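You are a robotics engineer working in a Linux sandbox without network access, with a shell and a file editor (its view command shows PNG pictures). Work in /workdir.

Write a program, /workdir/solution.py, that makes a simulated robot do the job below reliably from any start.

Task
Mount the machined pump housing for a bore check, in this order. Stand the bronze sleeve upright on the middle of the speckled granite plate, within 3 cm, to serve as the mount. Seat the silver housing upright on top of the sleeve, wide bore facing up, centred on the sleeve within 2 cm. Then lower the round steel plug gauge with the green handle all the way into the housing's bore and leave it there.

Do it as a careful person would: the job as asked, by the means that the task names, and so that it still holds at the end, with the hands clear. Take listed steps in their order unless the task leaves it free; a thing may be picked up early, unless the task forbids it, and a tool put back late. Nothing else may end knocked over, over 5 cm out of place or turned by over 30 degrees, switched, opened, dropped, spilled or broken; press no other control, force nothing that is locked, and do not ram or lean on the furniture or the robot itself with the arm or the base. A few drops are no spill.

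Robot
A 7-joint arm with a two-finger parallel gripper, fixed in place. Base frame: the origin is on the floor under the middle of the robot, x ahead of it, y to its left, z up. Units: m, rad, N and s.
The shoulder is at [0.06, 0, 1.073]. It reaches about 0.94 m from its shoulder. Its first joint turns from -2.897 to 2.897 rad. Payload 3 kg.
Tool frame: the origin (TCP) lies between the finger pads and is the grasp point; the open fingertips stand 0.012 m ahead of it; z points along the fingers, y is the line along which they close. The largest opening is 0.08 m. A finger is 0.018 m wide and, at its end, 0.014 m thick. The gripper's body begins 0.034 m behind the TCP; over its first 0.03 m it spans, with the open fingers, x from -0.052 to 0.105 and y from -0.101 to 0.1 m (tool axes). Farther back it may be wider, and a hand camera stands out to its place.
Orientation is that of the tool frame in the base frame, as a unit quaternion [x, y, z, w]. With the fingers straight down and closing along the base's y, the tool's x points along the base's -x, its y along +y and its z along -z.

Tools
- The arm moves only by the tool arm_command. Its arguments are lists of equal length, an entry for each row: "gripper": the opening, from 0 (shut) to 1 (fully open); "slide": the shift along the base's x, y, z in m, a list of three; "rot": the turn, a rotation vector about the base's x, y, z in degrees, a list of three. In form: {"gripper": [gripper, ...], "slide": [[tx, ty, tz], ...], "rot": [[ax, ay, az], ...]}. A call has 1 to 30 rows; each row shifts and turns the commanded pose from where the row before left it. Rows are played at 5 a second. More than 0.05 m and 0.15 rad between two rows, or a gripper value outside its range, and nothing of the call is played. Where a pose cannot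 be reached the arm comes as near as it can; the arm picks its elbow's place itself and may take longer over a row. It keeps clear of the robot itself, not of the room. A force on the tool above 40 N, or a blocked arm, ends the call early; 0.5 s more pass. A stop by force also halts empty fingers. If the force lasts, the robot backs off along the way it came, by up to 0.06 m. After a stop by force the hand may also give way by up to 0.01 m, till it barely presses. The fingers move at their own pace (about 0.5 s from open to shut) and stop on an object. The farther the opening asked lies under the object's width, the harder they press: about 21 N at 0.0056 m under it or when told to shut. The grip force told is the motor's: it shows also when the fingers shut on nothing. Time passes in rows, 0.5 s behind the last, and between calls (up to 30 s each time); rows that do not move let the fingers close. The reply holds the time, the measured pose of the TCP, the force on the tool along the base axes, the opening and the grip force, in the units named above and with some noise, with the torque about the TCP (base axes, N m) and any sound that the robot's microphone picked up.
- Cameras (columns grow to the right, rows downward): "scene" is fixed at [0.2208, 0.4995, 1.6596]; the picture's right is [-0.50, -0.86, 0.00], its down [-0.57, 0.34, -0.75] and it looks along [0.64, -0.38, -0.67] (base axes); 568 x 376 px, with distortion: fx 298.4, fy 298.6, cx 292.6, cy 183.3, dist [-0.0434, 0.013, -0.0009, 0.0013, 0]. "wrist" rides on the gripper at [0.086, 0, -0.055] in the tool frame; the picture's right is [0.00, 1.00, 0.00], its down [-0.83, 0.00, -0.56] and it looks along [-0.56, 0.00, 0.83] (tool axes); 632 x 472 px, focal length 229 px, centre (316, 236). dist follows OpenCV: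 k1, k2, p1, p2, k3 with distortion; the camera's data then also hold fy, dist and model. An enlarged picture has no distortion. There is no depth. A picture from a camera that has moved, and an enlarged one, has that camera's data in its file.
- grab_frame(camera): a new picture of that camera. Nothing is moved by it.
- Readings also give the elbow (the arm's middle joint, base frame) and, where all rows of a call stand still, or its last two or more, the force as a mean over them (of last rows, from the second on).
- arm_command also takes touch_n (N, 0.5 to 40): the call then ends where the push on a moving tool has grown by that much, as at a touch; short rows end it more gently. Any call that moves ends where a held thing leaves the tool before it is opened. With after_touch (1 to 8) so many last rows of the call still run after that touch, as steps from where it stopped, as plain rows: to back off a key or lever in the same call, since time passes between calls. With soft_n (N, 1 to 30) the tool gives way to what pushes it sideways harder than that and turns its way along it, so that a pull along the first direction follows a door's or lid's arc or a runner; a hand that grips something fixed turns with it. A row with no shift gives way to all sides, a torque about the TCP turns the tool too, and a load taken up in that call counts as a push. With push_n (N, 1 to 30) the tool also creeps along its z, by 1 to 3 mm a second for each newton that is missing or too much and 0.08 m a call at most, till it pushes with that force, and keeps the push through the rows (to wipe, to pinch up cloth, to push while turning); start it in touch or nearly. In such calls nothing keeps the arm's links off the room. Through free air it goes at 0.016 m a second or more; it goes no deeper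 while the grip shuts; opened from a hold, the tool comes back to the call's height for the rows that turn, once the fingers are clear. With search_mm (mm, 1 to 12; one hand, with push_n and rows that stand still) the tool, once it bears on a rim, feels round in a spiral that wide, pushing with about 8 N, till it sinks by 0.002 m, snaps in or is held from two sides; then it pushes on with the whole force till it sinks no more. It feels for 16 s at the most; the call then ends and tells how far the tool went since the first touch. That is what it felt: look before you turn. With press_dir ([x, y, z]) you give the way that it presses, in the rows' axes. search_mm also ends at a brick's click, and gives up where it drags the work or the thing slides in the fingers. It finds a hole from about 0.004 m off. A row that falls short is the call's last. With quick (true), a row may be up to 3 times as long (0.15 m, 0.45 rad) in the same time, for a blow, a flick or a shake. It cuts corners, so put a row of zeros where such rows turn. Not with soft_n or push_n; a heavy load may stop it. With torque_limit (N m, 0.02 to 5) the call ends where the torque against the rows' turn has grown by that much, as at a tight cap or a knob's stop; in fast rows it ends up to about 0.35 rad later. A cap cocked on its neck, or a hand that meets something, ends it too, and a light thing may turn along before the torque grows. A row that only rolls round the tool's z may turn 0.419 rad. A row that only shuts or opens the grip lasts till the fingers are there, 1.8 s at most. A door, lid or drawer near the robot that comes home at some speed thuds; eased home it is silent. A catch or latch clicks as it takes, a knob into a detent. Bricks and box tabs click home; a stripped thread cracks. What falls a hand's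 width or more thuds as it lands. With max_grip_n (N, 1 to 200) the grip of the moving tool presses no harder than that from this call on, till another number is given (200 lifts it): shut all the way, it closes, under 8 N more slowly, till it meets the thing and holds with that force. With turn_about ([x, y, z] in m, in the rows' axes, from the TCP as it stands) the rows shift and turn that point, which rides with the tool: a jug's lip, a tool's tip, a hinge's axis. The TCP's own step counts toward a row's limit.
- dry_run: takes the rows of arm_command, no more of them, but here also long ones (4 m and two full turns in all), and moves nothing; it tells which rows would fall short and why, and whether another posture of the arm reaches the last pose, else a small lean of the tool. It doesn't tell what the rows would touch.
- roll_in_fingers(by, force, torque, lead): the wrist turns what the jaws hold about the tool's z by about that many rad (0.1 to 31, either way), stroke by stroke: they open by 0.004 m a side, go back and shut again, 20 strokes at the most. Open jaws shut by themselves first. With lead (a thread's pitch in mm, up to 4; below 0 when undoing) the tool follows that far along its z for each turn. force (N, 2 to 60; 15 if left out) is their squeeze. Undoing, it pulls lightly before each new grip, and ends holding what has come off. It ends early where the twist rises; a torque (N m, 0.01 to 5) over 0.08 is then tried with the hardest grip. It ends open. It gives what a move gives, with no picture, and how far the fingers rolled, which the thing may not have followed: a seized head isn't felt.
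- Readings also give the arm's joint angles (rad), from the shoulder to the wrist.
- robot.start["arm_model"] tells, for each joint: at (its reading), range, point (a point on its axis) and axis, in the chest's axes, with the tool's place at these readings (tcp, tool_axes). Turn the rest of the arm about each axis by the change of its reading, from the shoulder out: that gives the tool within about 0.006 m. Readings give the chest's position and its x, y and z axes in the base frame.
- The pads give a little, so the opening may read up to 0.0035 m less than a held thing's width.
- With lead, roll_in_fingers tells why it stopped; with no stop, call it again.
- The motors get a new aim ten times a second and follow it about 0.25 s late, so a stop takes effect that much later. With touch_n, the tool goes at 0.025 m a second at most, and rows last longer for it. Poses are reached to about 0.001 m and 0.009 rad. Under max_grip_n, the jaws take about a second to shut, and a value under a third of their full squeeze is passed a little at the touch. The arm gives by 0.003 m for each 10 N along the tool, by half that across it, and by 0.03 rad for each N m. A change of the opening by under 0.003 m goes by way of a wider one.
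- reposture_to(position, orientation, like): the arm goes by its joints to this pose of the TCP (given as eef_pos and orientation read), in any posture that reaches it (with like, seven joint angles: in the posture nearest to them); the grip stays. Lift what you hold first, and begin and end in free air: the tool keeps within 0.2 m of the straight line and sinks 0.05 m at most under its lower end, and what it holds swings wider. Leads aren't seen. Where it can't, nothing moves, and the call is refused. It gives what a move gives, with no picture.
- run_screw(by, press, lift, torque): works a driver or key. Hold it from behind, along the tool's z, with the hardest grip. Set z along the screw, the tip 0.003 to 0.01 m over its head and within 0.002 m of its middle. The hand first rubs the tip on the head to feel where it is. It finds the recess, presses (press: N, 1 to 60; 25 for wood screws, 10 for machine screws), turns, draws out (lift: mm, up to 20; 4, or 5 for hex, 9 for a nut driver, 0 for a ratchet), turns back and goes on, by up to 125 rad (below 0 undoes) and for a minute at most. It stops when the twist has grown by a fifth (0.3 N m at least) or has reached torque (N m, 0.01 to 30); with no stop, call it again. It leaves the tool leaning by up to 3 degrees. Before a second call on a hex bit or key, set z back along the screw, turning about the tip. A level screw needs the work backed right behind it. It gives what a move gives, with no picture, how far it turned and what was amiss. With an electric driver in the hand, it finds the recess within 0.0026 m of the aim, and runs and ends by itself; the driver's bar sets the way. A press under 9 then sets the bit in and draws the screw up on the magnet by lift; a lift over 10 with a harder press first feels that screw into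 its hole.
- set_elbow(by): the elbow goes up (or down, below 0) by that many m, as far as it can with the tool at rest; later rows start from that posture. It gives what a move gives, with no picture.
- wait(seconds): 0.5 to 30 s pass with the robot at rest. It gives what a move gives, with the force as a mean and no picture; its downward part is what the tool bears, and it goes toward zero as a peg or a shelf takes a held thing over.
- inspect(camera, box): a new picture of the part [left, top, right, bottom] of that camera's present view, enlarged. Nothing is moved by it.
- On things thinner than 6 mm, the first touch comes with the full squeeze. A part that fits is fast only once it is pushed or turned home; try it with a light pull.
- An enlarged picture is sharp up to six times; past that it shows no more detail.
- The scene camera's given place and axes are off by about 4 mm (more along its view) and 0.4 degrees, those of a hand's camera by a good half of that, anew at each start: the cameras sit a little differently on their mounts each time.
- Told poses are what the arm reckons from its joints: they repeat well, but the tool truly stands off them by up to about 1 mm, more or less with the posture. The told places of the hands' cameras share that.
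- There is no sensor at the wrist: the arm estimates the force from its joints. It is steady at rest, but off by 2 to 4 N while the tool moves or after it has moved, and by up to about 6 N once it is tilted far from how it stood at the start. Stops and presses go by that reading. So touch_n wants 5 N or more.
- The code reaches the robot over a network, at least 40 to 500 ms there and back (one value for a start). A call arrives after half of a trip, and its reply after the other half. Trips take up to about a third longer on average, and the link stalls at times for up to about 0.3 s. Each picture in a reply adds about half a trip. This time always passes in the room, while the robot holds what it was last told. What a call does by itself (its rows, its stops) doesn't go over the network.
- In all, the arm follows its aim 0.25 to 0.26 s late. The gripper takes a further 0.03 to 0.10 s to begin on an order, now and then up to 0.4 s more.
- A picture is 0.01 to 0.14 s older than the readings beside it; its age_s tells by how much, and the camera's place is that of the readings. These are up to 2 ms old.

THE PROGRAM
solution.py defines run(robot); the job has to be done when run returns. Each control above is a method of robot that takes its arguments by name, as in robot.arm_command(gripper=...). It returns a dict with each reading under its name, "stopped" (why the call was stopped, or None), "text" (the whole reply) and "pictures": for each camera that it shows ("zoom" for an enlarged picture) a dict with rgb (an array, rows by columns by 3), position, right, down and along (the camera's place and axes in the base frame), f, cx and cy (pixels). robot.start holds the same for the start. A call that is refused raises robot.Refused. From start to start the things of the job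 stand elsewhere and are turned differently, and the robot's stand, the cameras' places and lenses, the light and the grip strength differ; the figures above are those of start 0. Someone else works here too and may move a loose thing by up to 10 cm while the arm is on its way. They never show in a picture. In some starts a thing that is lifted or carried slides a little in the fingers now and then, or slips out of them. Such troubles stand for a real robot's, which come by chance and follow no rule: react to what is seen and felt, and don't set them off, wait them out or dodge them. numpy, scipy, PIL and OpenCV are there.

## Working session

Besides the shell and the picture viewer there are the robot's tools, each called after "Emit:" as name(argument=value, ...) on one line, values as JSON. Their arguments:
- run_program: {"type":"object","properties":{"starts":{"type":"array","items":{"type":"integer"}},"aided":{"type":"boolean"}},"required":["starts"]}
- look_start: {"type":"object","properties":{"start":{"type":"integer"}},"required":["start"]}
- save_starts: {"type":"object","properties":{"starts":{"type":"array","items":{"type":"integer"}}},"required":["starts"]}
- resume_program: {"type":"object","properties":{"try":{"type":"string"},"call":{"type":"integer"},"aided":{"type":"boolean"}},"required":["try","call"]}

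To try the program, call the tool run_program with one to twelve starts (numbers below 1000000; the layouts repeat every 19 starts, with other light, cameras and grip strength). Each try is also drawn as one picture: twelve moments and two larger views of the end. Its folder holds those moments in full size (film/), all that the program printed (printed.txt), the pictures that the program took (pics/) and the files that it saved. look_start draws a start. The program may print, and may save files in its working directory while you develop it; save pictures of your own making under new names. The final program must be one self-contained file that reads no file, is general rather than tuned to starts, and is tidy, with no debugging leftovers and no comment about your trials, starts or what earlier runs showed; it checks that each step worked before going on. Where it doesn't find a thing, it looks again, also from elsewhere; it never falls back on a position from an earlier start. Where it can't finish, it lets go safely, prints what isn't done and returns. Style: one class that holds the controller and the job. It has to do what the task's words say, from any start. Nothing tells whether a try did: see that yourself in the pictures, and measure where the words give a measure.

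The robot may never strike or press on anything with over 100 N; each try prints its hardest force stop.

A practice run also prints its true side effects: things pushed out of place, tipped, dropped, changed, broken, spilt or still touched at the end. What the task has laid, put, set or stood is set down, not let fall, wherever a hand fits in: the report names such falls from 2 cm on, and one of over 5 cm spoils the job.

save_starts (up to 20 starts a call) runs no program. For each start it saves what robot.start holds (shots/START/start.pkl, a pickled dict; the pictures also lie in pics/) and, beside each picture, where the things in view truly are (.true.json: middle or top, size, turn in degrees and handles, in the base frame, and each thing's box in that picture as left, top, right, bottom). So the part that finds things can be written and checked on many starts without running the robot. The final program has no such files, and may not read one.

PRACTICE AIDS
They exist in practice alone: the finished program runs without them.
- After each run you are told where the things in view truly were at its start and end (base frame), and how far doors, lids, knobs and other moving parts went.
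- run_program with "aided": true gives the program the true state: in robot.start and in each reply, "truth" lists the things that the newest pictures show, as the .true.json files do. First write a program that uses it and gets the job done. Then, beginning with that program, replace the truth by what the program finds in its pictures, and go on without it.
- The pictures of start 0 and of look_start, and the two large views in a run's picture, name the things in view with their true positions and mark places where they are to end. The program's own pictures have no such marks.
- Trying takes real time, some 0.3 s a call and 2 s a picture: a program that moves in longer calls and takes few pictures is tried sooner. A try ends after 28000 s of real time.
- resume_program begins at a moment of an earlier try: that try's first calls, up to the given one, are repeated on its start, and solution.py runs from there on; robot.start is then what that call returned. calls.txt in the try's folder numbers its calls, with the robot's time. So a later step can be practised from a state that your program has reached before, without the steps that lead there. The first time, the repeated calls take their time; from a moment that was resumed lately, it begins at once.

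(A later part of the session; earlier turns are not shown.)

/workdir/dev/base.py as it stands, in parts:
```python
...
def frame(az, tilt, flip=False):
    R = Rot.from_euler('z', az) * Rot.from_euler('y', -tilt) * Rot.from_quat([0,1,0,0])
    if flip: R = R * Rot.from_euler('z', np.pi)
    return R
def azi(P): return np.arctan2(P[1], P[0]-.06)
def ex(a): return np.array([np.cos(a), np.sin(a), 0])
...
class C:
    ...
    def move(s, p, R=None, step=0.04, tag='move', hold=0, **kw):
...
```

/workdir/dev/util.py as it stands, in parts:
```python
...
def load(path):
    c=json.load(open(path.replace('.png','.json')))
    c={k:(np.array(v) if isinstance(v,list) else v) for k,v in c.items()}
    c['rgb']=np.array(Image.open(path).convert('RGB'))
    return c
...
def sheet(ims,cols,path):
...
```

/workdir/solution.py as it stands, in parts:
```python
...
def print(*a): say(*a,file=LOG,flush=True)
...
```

```bash
cd /workdir && python3 -c "
import pickle
for s in range(19):
    d=pickle.load(open(f'shots/{s}/start.pkl','rb')); print(s,d['eef_pos'],d['joint angles'])
"
cat > dev/e2.py <<'EOF'
def run(robot):
    c = C(robot); T=c.T
    S0=np.array([.06,0,1.073])
    a=azi(c.p); c.move(S0*[1,1,0]+ex(a)*.48+Z*1.31,frame(a,0),step=.05); print(c.last['text'])
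EOF
cat dev/base.py dev/e2.py > solution.py
```

```text
0 [0.3737, -0.0077, 1.1986] [0.019, -0.78, -0.03, 2.435, -0.023, 1.489, -0.002]
1 [0.2824, 0.2707, 1.1551] [-0.024, -0.895, 0.661, 2.442, 0.501, 1.489, 0.384]
2 [0.1902, 0.5142, 1.1913] [1.304, -0.103, 0.017, 1.878, 0.002, 1.365, 1.321]
3 [0.2877, 0.3749, 1.2084] [0.998, -0.384, 0.021, 2.119, 0.007, 1.407, 1.018]
4 [0.2527, 0.3101, 1.2049] [1.082, -0.614, -0.051, 2.311, -0.03, 1.445, 1.045]
5 [0.0058, 0.4953, 1.2091] [0.733, -0.314, 0.817, 1.936, 0.23, 1.426, 1.491]
6 [0.0308, 0.4868, 1.252] [0.737, -0.321, 0.747, 1.847, 0.218, 1.532, 1.449]
7 [0.0378, 0.4478, 1.2223] [1.155, -0.384, 0.38, 2.053, 0.141, 1.449, 1.494]
8 [0.2108, 0.5191, 1.2222] [1.279, -0.068, 0.009, 1.761, 0.0, 1.447, 1.288]
9 [0.2505, 0.3057, 1.2567] [0.909, -0.604, 0.072, 2.169, 0.042, 1.576, 0.965]
10 [0.3472, 0.1805, 1.2341] [0.414, -0.688, 0.101, 2.283, 0.065, 1.543, 0.49]
11 [0.4185, 0.1948, 1.1786] [0.449, -0.48, 0.04, 2.278, 0.019, 1.344, 0.48]
12 [0.3767, -0.0598, 1.2216] [-0.07, -0.744, -0.079, 2.351, -0.054, 1.534, -0.124]
13 [0.2679, 0.4587, 1.2077] [1.117, -0.183, 0.026, 1.925, 0.005, 1.4, 1.141]
14 [0.0798, 0.4303, 1.2556] [1.15, -0.414, 0.293, 2.004, 0.117, 1.534, 1.414]
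15 [0.3887, 0.0882, 1.195] [0.14, -0.698, 0.091, 2.391, 0.058, 1.447, 0.201]
16 [-0.1425, 0.4636, 1.1656] [1.517, -0.194, 0.429, 2.023, 0.084, 1.297, 1.916]
17 [0.3828, 0.0169, 1.2553] [0.009, -0.717, 0.028, 2.25, 0.019, 1.607, 0.031]
18 [0.2231, 0.4129, 1.2314] [1.126, -0.361, 0.056, 2.039, 0.021, 1.464, 1.176]
```

Emit:
run_program(starts=[16])

```text
start 16: the program ran to its end; ended at 4 s after 1 calls; force stops 0; side effects: none; picture: runs/015_start16/film.png
truly, at the start (base frame, m): bronze sleeve middle [0.134, 0.462, 0.927], turned -49.0 degrees; granite surface plate middle [0.493, 0.435, 0.925], turned -46.0 degrees; machined pump housing middle [0.448, 0.701, 0.944], turned 54.0 degrees; plug gauge middle [0.153, 0.728, 0.962], turned -18.0 degrees; No 2 housing's bore top [0.445, 0.701, 0.934], turned 78.0 degrees; blotted card middle [0.106, 0.601, 0.9], its own corners [[0.034, 0.619, 0.9], [0.124, 0.529, 0.9], [0.178, 0.583, 0.9], [0.088, 0.673, 0.9]], 100% lying open; parts scale tare button middle [-0.002, 0.764, 0.919], slid to -0.0 (shut 0.0, open 0.002)
truly, at the end (base frame, m): bronze sleeve middle [0.134, 0.462, 0.927], turned -49.0 degrees; granite surface plate middle [0.493, 0.435, 0.925], turned -46.0 degrees; machined pump housing middle [0.448, 0.701, 0.944], turned 54.0 degrees; plug gauge middle [0.153, 0.728, 0.962], turned -18.0 degrees; No 2 housing's bore top [0.445, 0.701, 0.934], turned 78.0 degrees
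truly, parts that move: parts scale tare button slides from 0 (shut) to 2 (open) mm: -0 at the start, -0 to -0 on the way, -0 at the end
move p [-0.1361  0.4482  1.26  ] e [ -4.    8.3 -50. ] [   3.    1. -684.] F [0.3, -0.8, -0.3] M [0.1, 0.11, -0.05] 0.0799 
clock: 4.3
eef_pos: [-0.1361, 0.4482, 1.26]
orientation: [-0.605, 0.797, 0.001, 0.001]
ft_force: [0.3, -0.8, -0.3]
moment: [0.1, 0.11, -0.05]
opening: 0.0799
finger_force: 0.0
joint angles: [2.742, -0.276, -0.644, 1.819, -0.166, 1.545, 0.822]
elbow: [0.0999, 0.037, 1.3951]
out of reach, approached as far as the arm can: row 11 (row 11: the arm would meet the robot's body; short by 0.005 m and 0.07 rad)
joints allow a turn about the tool's z of: [0.0, -4.363]
chest position: [0.0001, 0.0001, 1.0731]
chest axes: [[1.0, 0.0, 0.0], [0.0, 1.0, 0.0], [0.0, 0.0, 1.0]]
```

```bash
cd /workdir && cat >> dev/util.py <<'EOF'
import pickle
def logs(pattern=('009_*','014_*')):
    out={}
    for p in pattern:
        for d in sorted(glob.glob('/workdir/runs/'+p)):
            try: out[d.split('/')[-1]]=pickle.load(open(d+'/log.pkl','rb'))
            except FileNotFoundError: pass
    return out
EOF
python3 - <<'EOF'
import sys; sys.path.insert(0,'/workdir/dev')
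from util import *
L=logs()
sheet([cv2.resize(e['wrist']['rgb'],(474,354),interpolation=cv2.INTER_AREA) for k,l in L.items() for e in l if e['tag']=='survey1'][:12],4,'/tmp/a.png')
l=L['009_start11']
sheet([cv2.resize(e['wrist']['rgb'],(379,283),interpolation=cv2.INTER_AREA) for e in l[2:]],5,'/tmp/b.png')
print([e['tag'] for e in l[2:]])
EOF
```

```text
['sleeve_a', 'sleeve_b', 'sleeve', 'sleeve_low', 'sleeve_up', 'sleeve_over', 'sleeve_done', 'housing', 'housing_low', 'housing_lift', 'housing_up', 'housing_near', 'housing_over', 'housing_down', 'housing_done', 'gauge', 'gauge_low', 'gauge_up', 'gauge_over', 'gauge_rim', 'gauge_in', 'gauge_done']
```

View /tmp/a.png

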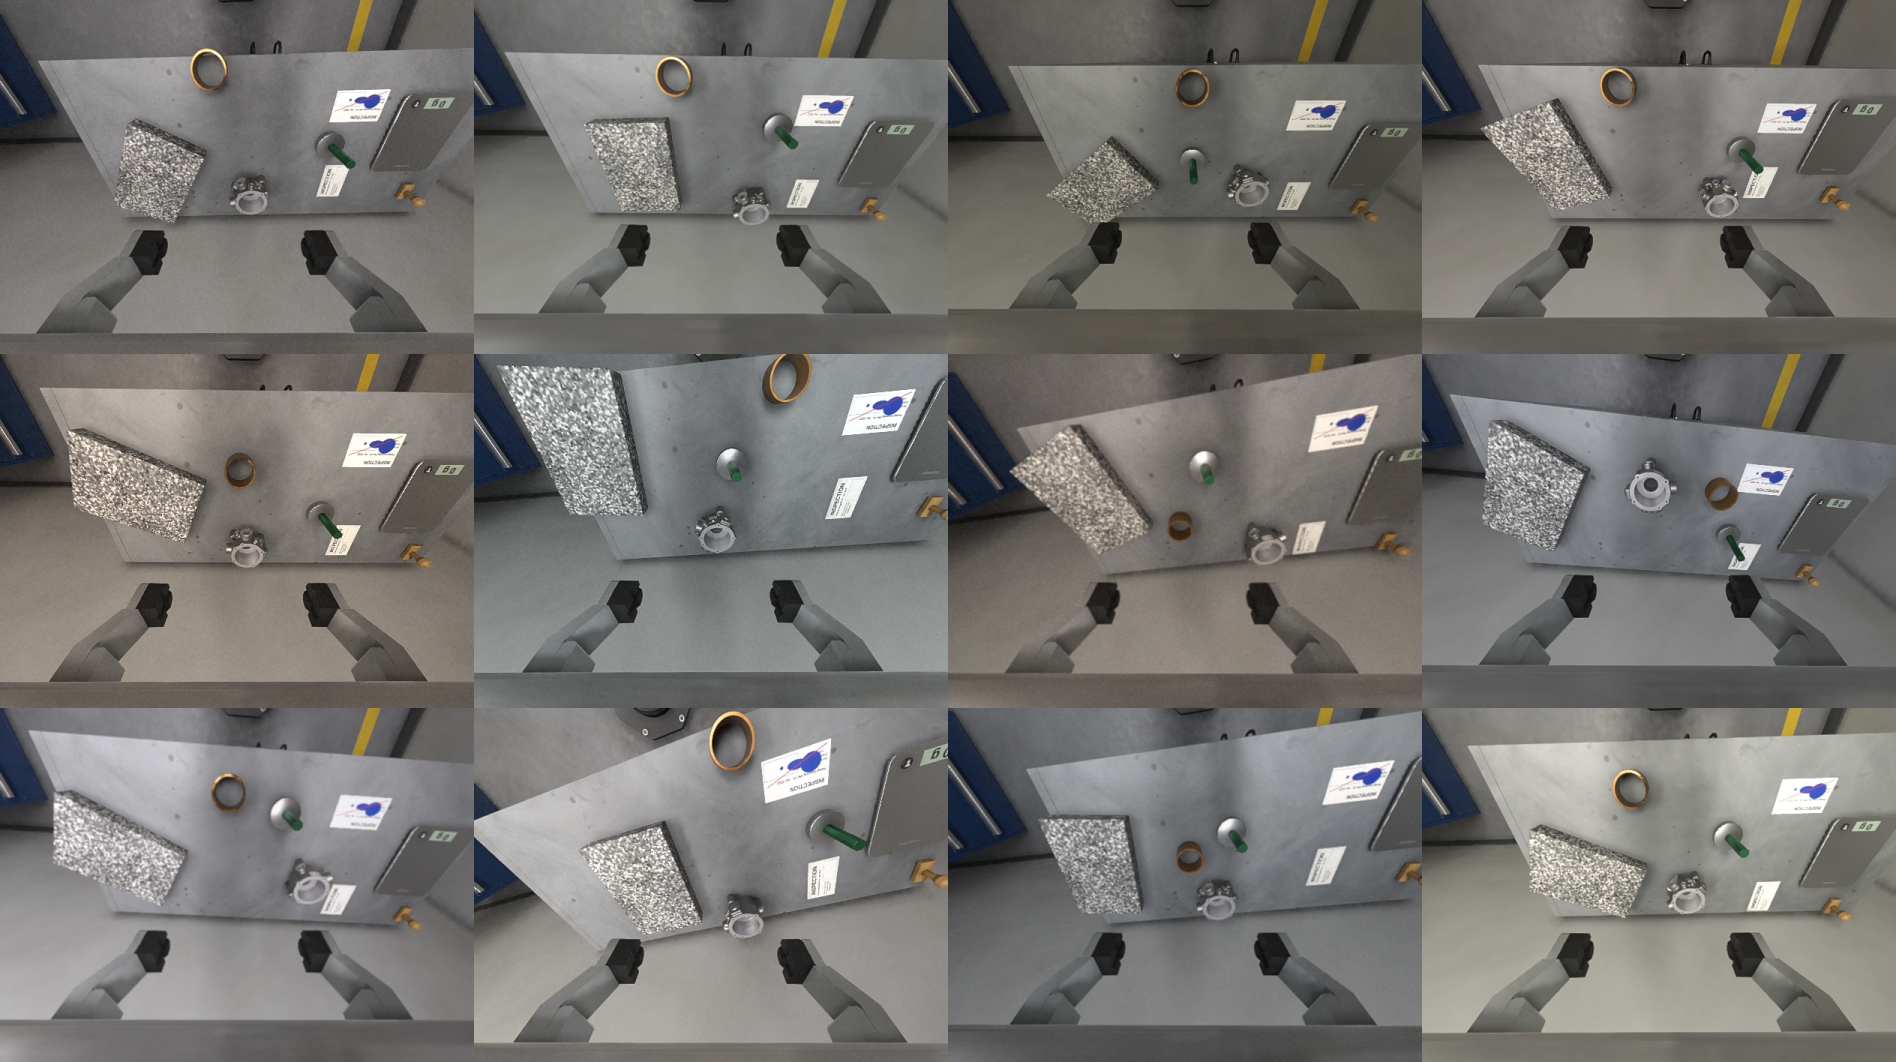

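View /tmp/b.png

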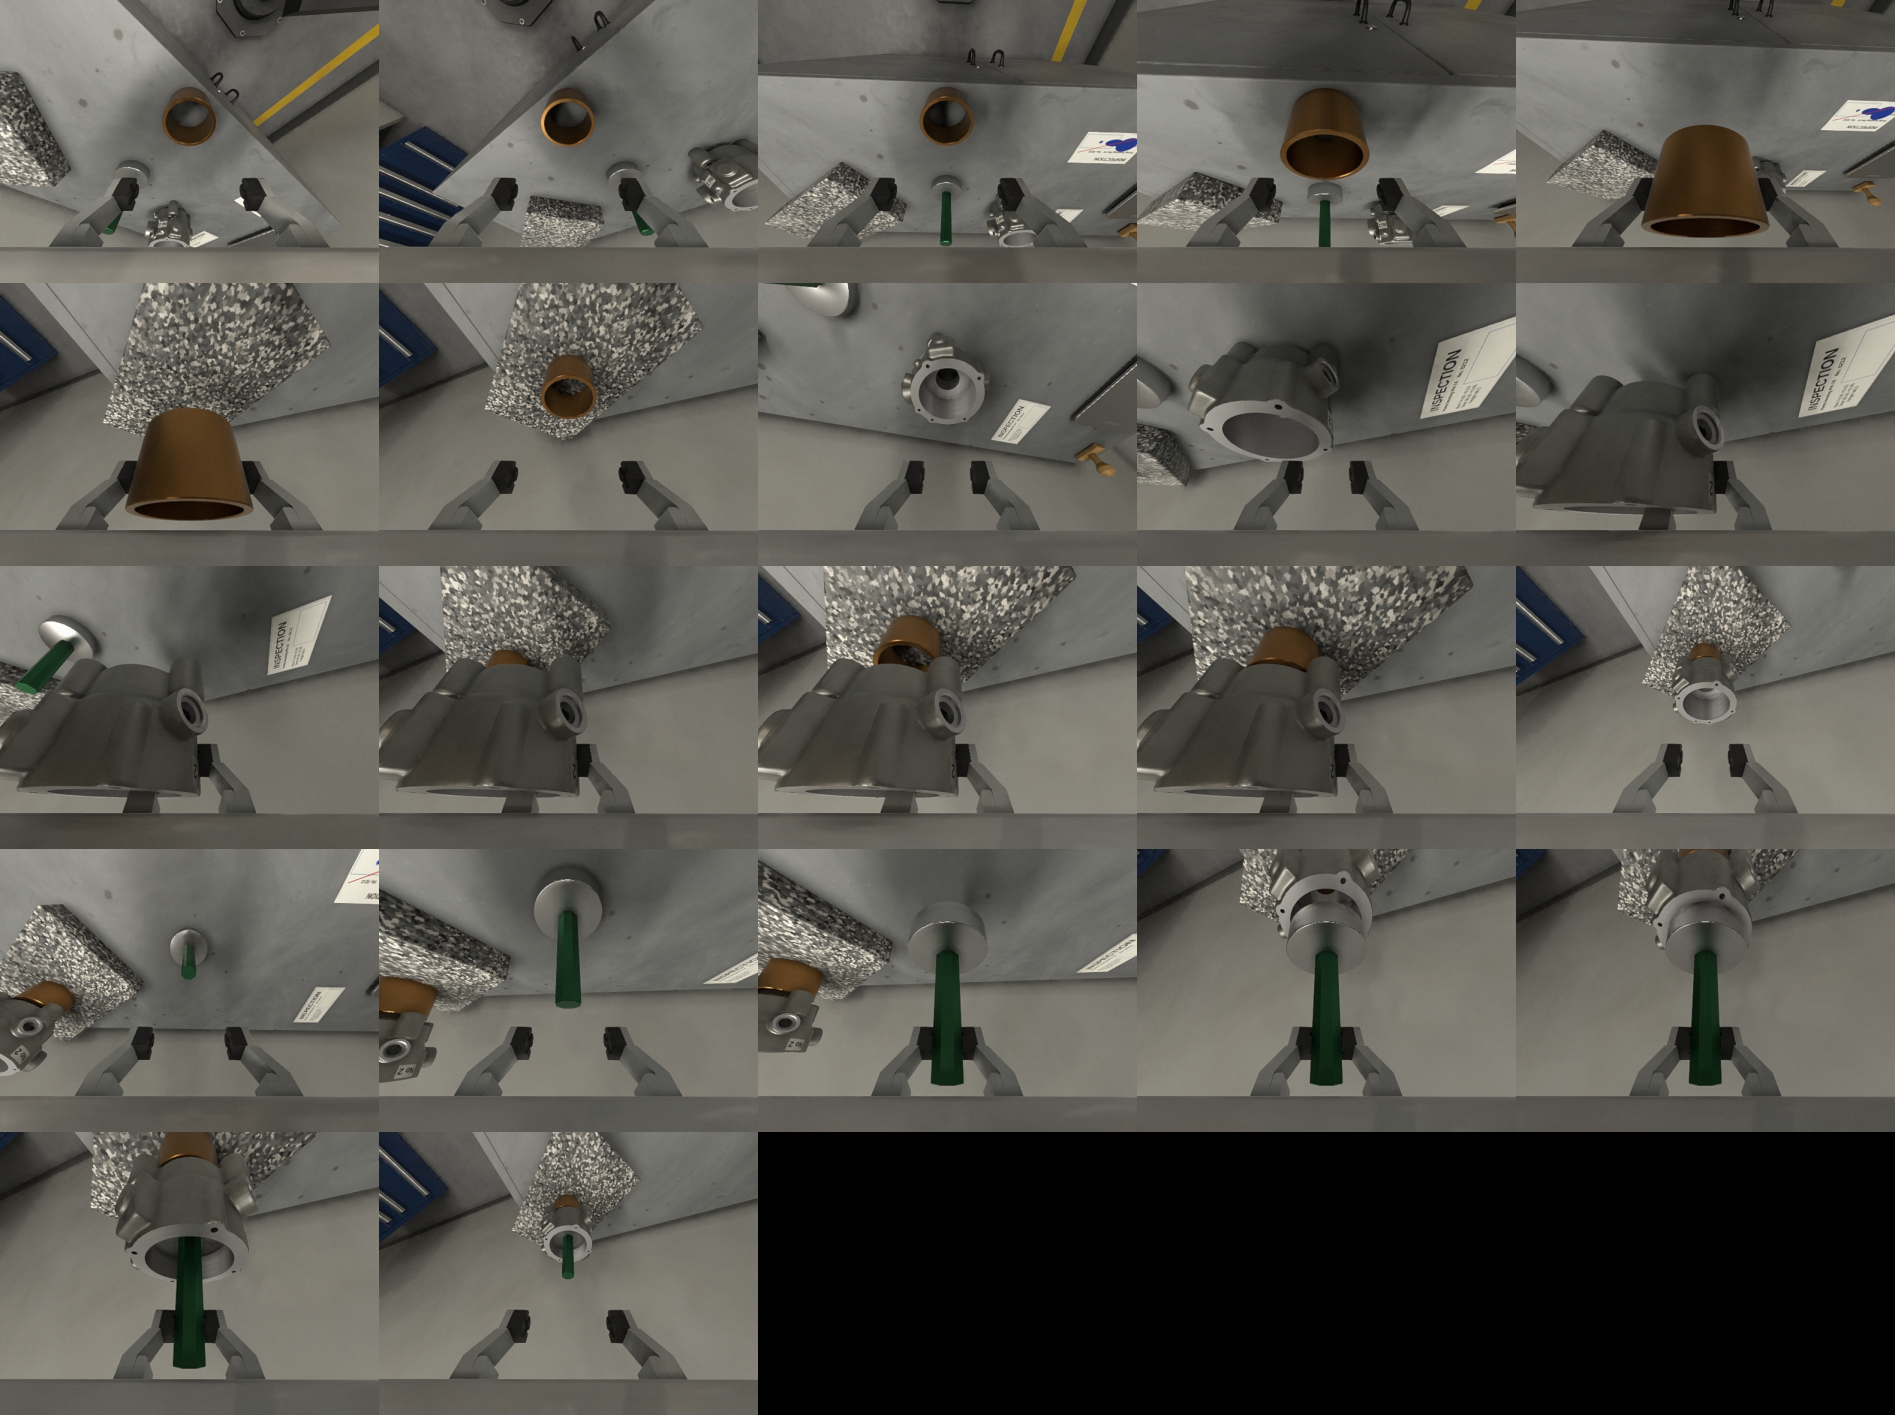

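```bash
cd /workdir && cat > dev/vision.py <<'EOF'
from types import SimpleNamespace

import cv2
import numpy as np
from scipy import ndimage
from scipy.optimize import least_squares
from scipy.spatial.transform import Rotation

UP = np.array([0.0, 0.0, 1.0])
SHOULDER = np.array([0.06, 0.0, 1.073])
BENCH = 0.9
PLATE_SIZE = np.array([0.2, 0.3, 0.05])
PLATE_TOP = BENCH + PLATE_SIZE[2]
SLEEVE_RADIUS, SLEEVE_INNER, SLEEVE_HEIGHT = 0.037, 0.0325, 0.054
BORE_RADIUS, RIM_RADIUS, HOUSING_HEIGHT, BORE_DEPTH = 0.037, 0.047, 0.088, 0.052
BOLT_RADIUS, BOLT_ANGLES = 0.045, np.radians([35, 125, 210, 298, 330])
DISC_RADIUS, DISC_HEIGHT, HANDLE_RADIUS, GAUGE_HEIGHT = 0.0368, 0.024, 0.011, 0.125


def heading(angle):
    """Level unit vector(s) at the given angle(s) about the vertical."""
    return np.stack([np.cos(angle), np.sin(angle), np.zeros_like(angle, float)], -1)


def at_height(point, z):
    return np.array([point[0], point[1], z])


def bearing(point):
    return np.arctan2(point[1] - SHOULDER[1], point[0] - SHOULDER[0])


def apart(a, b):
    return np.hypot(a[0] - b[0], a[1] - b[1])


def circle(radius, z, count=36, phase=0.0):
    return radius * heading(phase + np.arange(count) * 2 * np.pi / count) + z * UP


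def project(view, points):
    """Pixels of base-frame points; those behind the camera land far outside the picture."""
    offset = np.asarray(points) - view["position"]
    depth = np.maximum(offset @ view["along"], 1e-4)
    x, y = offset @ view["right"] / depth, offset @ view["down"] / depth
    if view.get("dist") is not None:
        k1, k2, p1, p2, k3 = view["dist"]
        r2 = np.minimum(x * x + y * y, 4.0)
        gain = 1 + r2 * (k1 + r2 * (k2 + r2 * k3))
        x, y = (x * gain + 2 * p1 * x * y + p2 * (r2 + 2 * x * x),
                y * gain + 2 * p2 * x * y + p1 * (r2 + 2 * y * y))
    return np.stack([view["cx"] - 0.5 + view["f"] * x,
                     view["cy"] - 0.5 + view.get("fy", view["f"]) * y], -1)


def unproject(view, pixels, z):
    """Where the rays through the pixels meet the level plane at height z (distortion ignored)."""
    xy = (np.asarray(pixels) + 0.5 - [view["cx"], view["cy"]]) / view["f"]
    ray = xy @ np.array([view["right"], view["down"]]) + view["along"]
    return view["position"] + ray * (z - view["position"][2]) / np.minimum(ray[..., 2:], -1e-3)


def sample(view, image, points):
    """Values of an image of this view at a 2-D array of base-frame points."""
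    uv = np.clip(project(view, points), -1e4, 1e4).astype(np.float32)
    return cv2.remap(image, uv[..., 0], uv[..., 1], cv2.INTER_LINEAR, borderMode=cv2.BORDER_REPLICATE)


def level_grid(centre, half, step):
    ticks = np.arange(-round(half / step), round(half / step) + 1) * step
    x, y = np.meshgrid(ticks, ticks)
    return np.dstack([x, y, 0 * x]) + centre


def colours(view):
    """The picture with its colour cast and exposure taken out, so that the bench's grey is 1."""
    return (view["rgb"].astype(np.float32) + 8) / view["grey"]


def bronze_mask(view):
    red, green, blue = cv2.split(cv2.GaussianBlur(colours(view), (0, 0), 0.7))
    return (red > 1.3 * blue) & (red - green > 0.25 * (red - blue)) & (green > 0.95 * blue)


def green_mask(view):
    red, green, blue = cv2.split(cv2.GaussianBlur(colours(view), (0, 0), 0.7))
    return (green > 1.35 * red) & (green > 1.12 * blue)


def speckle_mask(view):
    shade = np.log(colours(view).mean(2))
    detail = cv2.GaussianBlur(shade, (0, 0), 0.8) - cv2.GaussianBlur(shade, (0, 0), 3)
    xx, xy, yy = (cv2.GaussianBlur(a * b, (0, 0), 3) for a, b in
                  (lambda gx, gy: ((gx, gx), (gx, gy), (gy, gy)))(*np.gradient(detail)))
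    weaker = (xx + yy) / 2 - np.hypot((xx - yy) / 2, xy)
    level = np.sqrt(np.maximum(weaker, 0))
    mask = (level > 0.45 * np.percentile(level, 98.5)).astype(np.uint8)
    disc = cv2.getStructuringElement(cv2.MORPH_ELLIPSE, (21, 21))
    mask = cv2.morphologyEx(mask, cv2.MORPH_CLOSE, np.ones((5, 5), np.uint8))
    return cv2.morphologyEx(mask, cv2.MORPH_OPEN, disc) > 0


def outlines(mask, least_area, bridge=1):
    """Outer contours of a mask's largest patches."""
    kernel = np.ones((bridge, bridge), np.uint8)
    mask = cv2.morphologyEx(mask.astype(np.uint8), cv2.MORPH_CLOSE, kernel)
    found, _ = cv2.findContours(mask, cv2.RETR_EXTERNAL, cv2.CHAIN_APPROX_NONE)
    found = sorted(found, key=lambda c: -cv2.contourArea(cv2.convexHull(c)))[:5]
    return [c[:, 0] for c in found if cv2.contourArea(cv2.convexHull(c)) > least_area]


def fit_outline(view, outline, shape, guesses):
    """Fit the silhouette of a convex body, shape(params) -> corners, to a contour.

    Returns the best parameters and the overlap (0 to 1) of silhouette and patch.
    """
    rows, columns = view["rgb"].shape[:2]
    inner = outline[((outline > 1) & (outline < [columns - 2, rows - 2])).all(1)]
    if len(inner) < 12:
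        return np.array(guesses[0]), 0.0
    inner = inner[::1 + len(inner) // 150]

    def silhouette(params):
        pixels = np.clip(project(view, shape(params)), -1e4, 1e4)
        return pixels[cv2.convexHull(pixels.astype(np.float32), returnPoints=False)[:, 0]]

    def gaps(params):
        corners = silhouette(params)
        normals = (np.roll(corners, -1, 0) - corners) @ [[0, -1], [1, 0]]
        normals /= np.linalg.norm(normals, axis=1, keepdims=True) + 1e-9
        return (inner @ normals.T - (corners * normals).sum(1)).max(1) + 0.5

    slack = 0.5 + 0.002 * len(outline)
    best = min((least_squares(gaps, guess, loss="soft_l1", f_scale=slack, x_scale="jac", max_nfev=25)
                for guess in guesses), key=lambda fit: fit.cost)
    params = least_squares(gaps, best.x, loss="cauchy", f_scale=slack, x_scale="jac", max_nfev=25).x
    body, patch = np.zeros((2, rows, columns), np.uint8)
    cv2.fillConvexPoly(body, silhouette(params).round().astype(np.int32), 1)
    cv2.fillConvexPoly(patch, cv2.convexHull(outline), 1)
    return params, (body & patch).sum() / max((body | patch).sum(), 1)


def ring_scores(view, centre, half, radii, step=0.002):
    """For each point of a level grid, how well edges follow circles of these radii round it."""
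    grid = level_grid(centre, half + max(radii), step)
    shade = cv2.GaussianBlur(sample(view, np.log(colours(view).mean(2)), grid), (0, 0), 0.7)
    gy, gx = np.gradient(shade)
    power = gx * gx + gy * gy + 0.012 ** 2
    along, across = (gx * gx - gy * gy) / power, 2 * gx * gy / power
    x, y, _ = level_grid(0, max(radii) + 2 * step, step).T
    angle, scores = np.arctan2(x, y), []
    for radius in radii:
        band = np.exp(-((np.hypot(x, y) - radius) / step) ** 2)
        band /= band.sum()
        scores.append(cv2.filter2D(along, -1, band * np.cos(2 * angle))
                      + cv2.filter2D(across, -1, band * np.sin(2 * angle)))
    return grid, np.min(scores, 0)


def fit_rings(view, centre, radii, free_height=False):
    """Refine the centre of level concentric circles; also gives the share of them found on edges."""
    shade = cv2.GaussianBlur(np.log(colours(view)), (0, 0), 0.8)
    centre = np.array(centre, float)
    spokes = np.tile(circle(1, 0, 120), (len(radii), 1))
    radius = np.repeat(radii, 120)
    for window in (0.004, 0.002, 0.0012):
        steps = np.linspace(-window, window, 33)
        points = centre + (radius[:, None] + steps)[..., None] * spokes[:, None]
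        slope = np.linalg.norm(np.gradient(sample(view, shade, points), steps, axis=1), axis=2)
        peak = slope.argmax(1)
        sharp = (peak > 0) & (peak < 32) & (slope.max(1) > 25)
        if sharp.sum() < 20:
            return centre, 0.0
        pixels = project(view, points[np.arange(len(peak)), peak])[sharp]

        def gaps(params):
            z = params[2] if free_height else centre[2]
            return np.linalg.norm(unproject(view, pixels, z)[:, :2] - params[:2], axis=1) - radius[sharp]

        fit = least_squares(gaps, centre[:3 if free_height else 2], loss="cauchy", f_scale=window / 6,
                            x_scale=0.001)
        centre[:len(fit.x)] = fit.x
    return centre, (np.abs(fit.fun) < 0.0005).sum() / len(radius)


def bolt_pattern(view, centre):
    """The housing's turn from its bolt holes, and how clearly they stand out."""
    angles = np.radians(np.arange(360))
    radii = BOLT_RADIUS + np.linspace(-0.001, 0.001, 5)
    shade = sample(view, np.log(colours(view).mean(2)), centre + radii[:, None, None] * heading(angles))
    shade = ndimage.uniform_filter1d(shade.mean(0), 3, mode="wrap")
    dark = np.clip(ndimage.median_filter(shade, 15, mode="wrap") - shade, 0, 0.25) / 0.25
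    match = np.mean([np.roll(dark, -round(np.degrees(a))) for a in BOLT_ANGLES], 0)
    match = ndimage.uniform_filter1d(match, 3, mode="wrap")
    return angles[match.argmax()], match.max()
EOF
cat >> dev/util.py <<'EOF'
def prep(e):
    w=dict(e['wrist']); g=np.median(w['rgb'][:300].reshape(-1,3),0).astype(np.float32)+8
    w['grey']=g; z=None
    if e.get('zoom') is not None: z=dict(e['zoom']); z['grey']=g
    return w,z
def tc(e,n): return np.array(e['truth'][n]['centre'])
def tbore(e):
    h=e['truth']['machined pump housing']; y=np.radians(h['yaw']+110)
    b=e['truth'].get("No 2 housing's bore")
    p=np.array(h['centre'])+.0028*np.array([np.cos(y),np.sin(y),0])
    if b and np.hypot(*(np.array(b['top'])-p)[:2])<.002: p=(p+np.array(b['top']))/2
    return np.array([p[0],p[1],h['foot_top_z'][1]])
np.set_printoptions(suppress=True,precision=2,linewidth=220)
EOF
cat > /tmp/m.py <<'EOF'
import sys; sys.path.insert(0,'/workdir/dev')
from util import *
from vision import *
L=logs(); ims=[]
for k,l in L.items():
    e=[e for e in l if e['tag']=='survey1'][0]; w,_=prep(e)
    im=w['rgb'].copy()
    im[speckle_mask(w)]//=2; im[speckle_mask(w),2]=255
    im[bronze_mask(w)]=(255,0,0); im[green_mask(w)]=(0,255,0)
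    g,s=ring_scores(w,at_height(SHOULDER+.65*heading(bearing(e['p'])),.988),.5,(.037,.047))
    i=np.unravel_index(s.argmax(),s.shape); P=g[i]; s2=s.copy(); s2[np.linalg.norm(g-P,axis=2)<.03]=0
    print(k,'ring %.2f 2nd %.2f'%(s.max(),s2.max()),(P-tbore(e))*1000)
    ims.append(cv2.resize(im[:360],(474,270)))
sheet(ims,4,'/tmp/a.png')
EOF
python3 /tmp/m.py
```

```text
009_start0 ring 0.74 2nd 0.38 [ 2.74 -1.34  0.  ]
009_start1 ring 0.78 2nd 0.44 [-1.09 -0.49  0.  ]
009_start11 ring 0.79 2nd 0.48 [ 2.6 -2.8  0. ]
009_start14 ring 0.82 2nd 0.55 [1.86 0.4  0.  ]
009_start2 ring 0.68 2nd 0.52 [1.2  1.56 0.  ]
009_start3 ring 0.74 2nd 0.41 [ 1.63 -2.76  0.  ]
014_start10 ring 0.85 2nd 0.54 [5.63 2.48 0.  ]
014_start13 ring 0.75 2nd 0.43 [-3.95 -2.01  0.  ]
014_start15 ring 0.76 2nd 0.52 [ 2.62 -1.14  0.  ]
014_start16 ring 0.68 2nd 0.39 [0.93 2.65 0.  ]
014_start17 ring 0.79 2nd 0.53 [-5.35  3.08  0.  ]
014_start18 ring 0.79 2nd 0.56 [-2.62 -2.98  0.  ]
014_start4 ring 0.77 2nd 0.48 [ 1.31 -4.24  0.  ]
014_start5 ring 0.77 2nd 0.52 [ 2.7  -1.45  0.  ]
014_start6 ring 0.73 2nd 0.49 [3.1  1.41 0.  ]
014_start7 ring 0.82 2nd 0.63 [1.2  4.49 0.  ]
014_start8 ring 0.66 2nd 0.38 [-0.27  3.64  0.  ]
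014_start9 ring 0.76 2nd 0.57 [-4.36 -2.41  0.  ]
```

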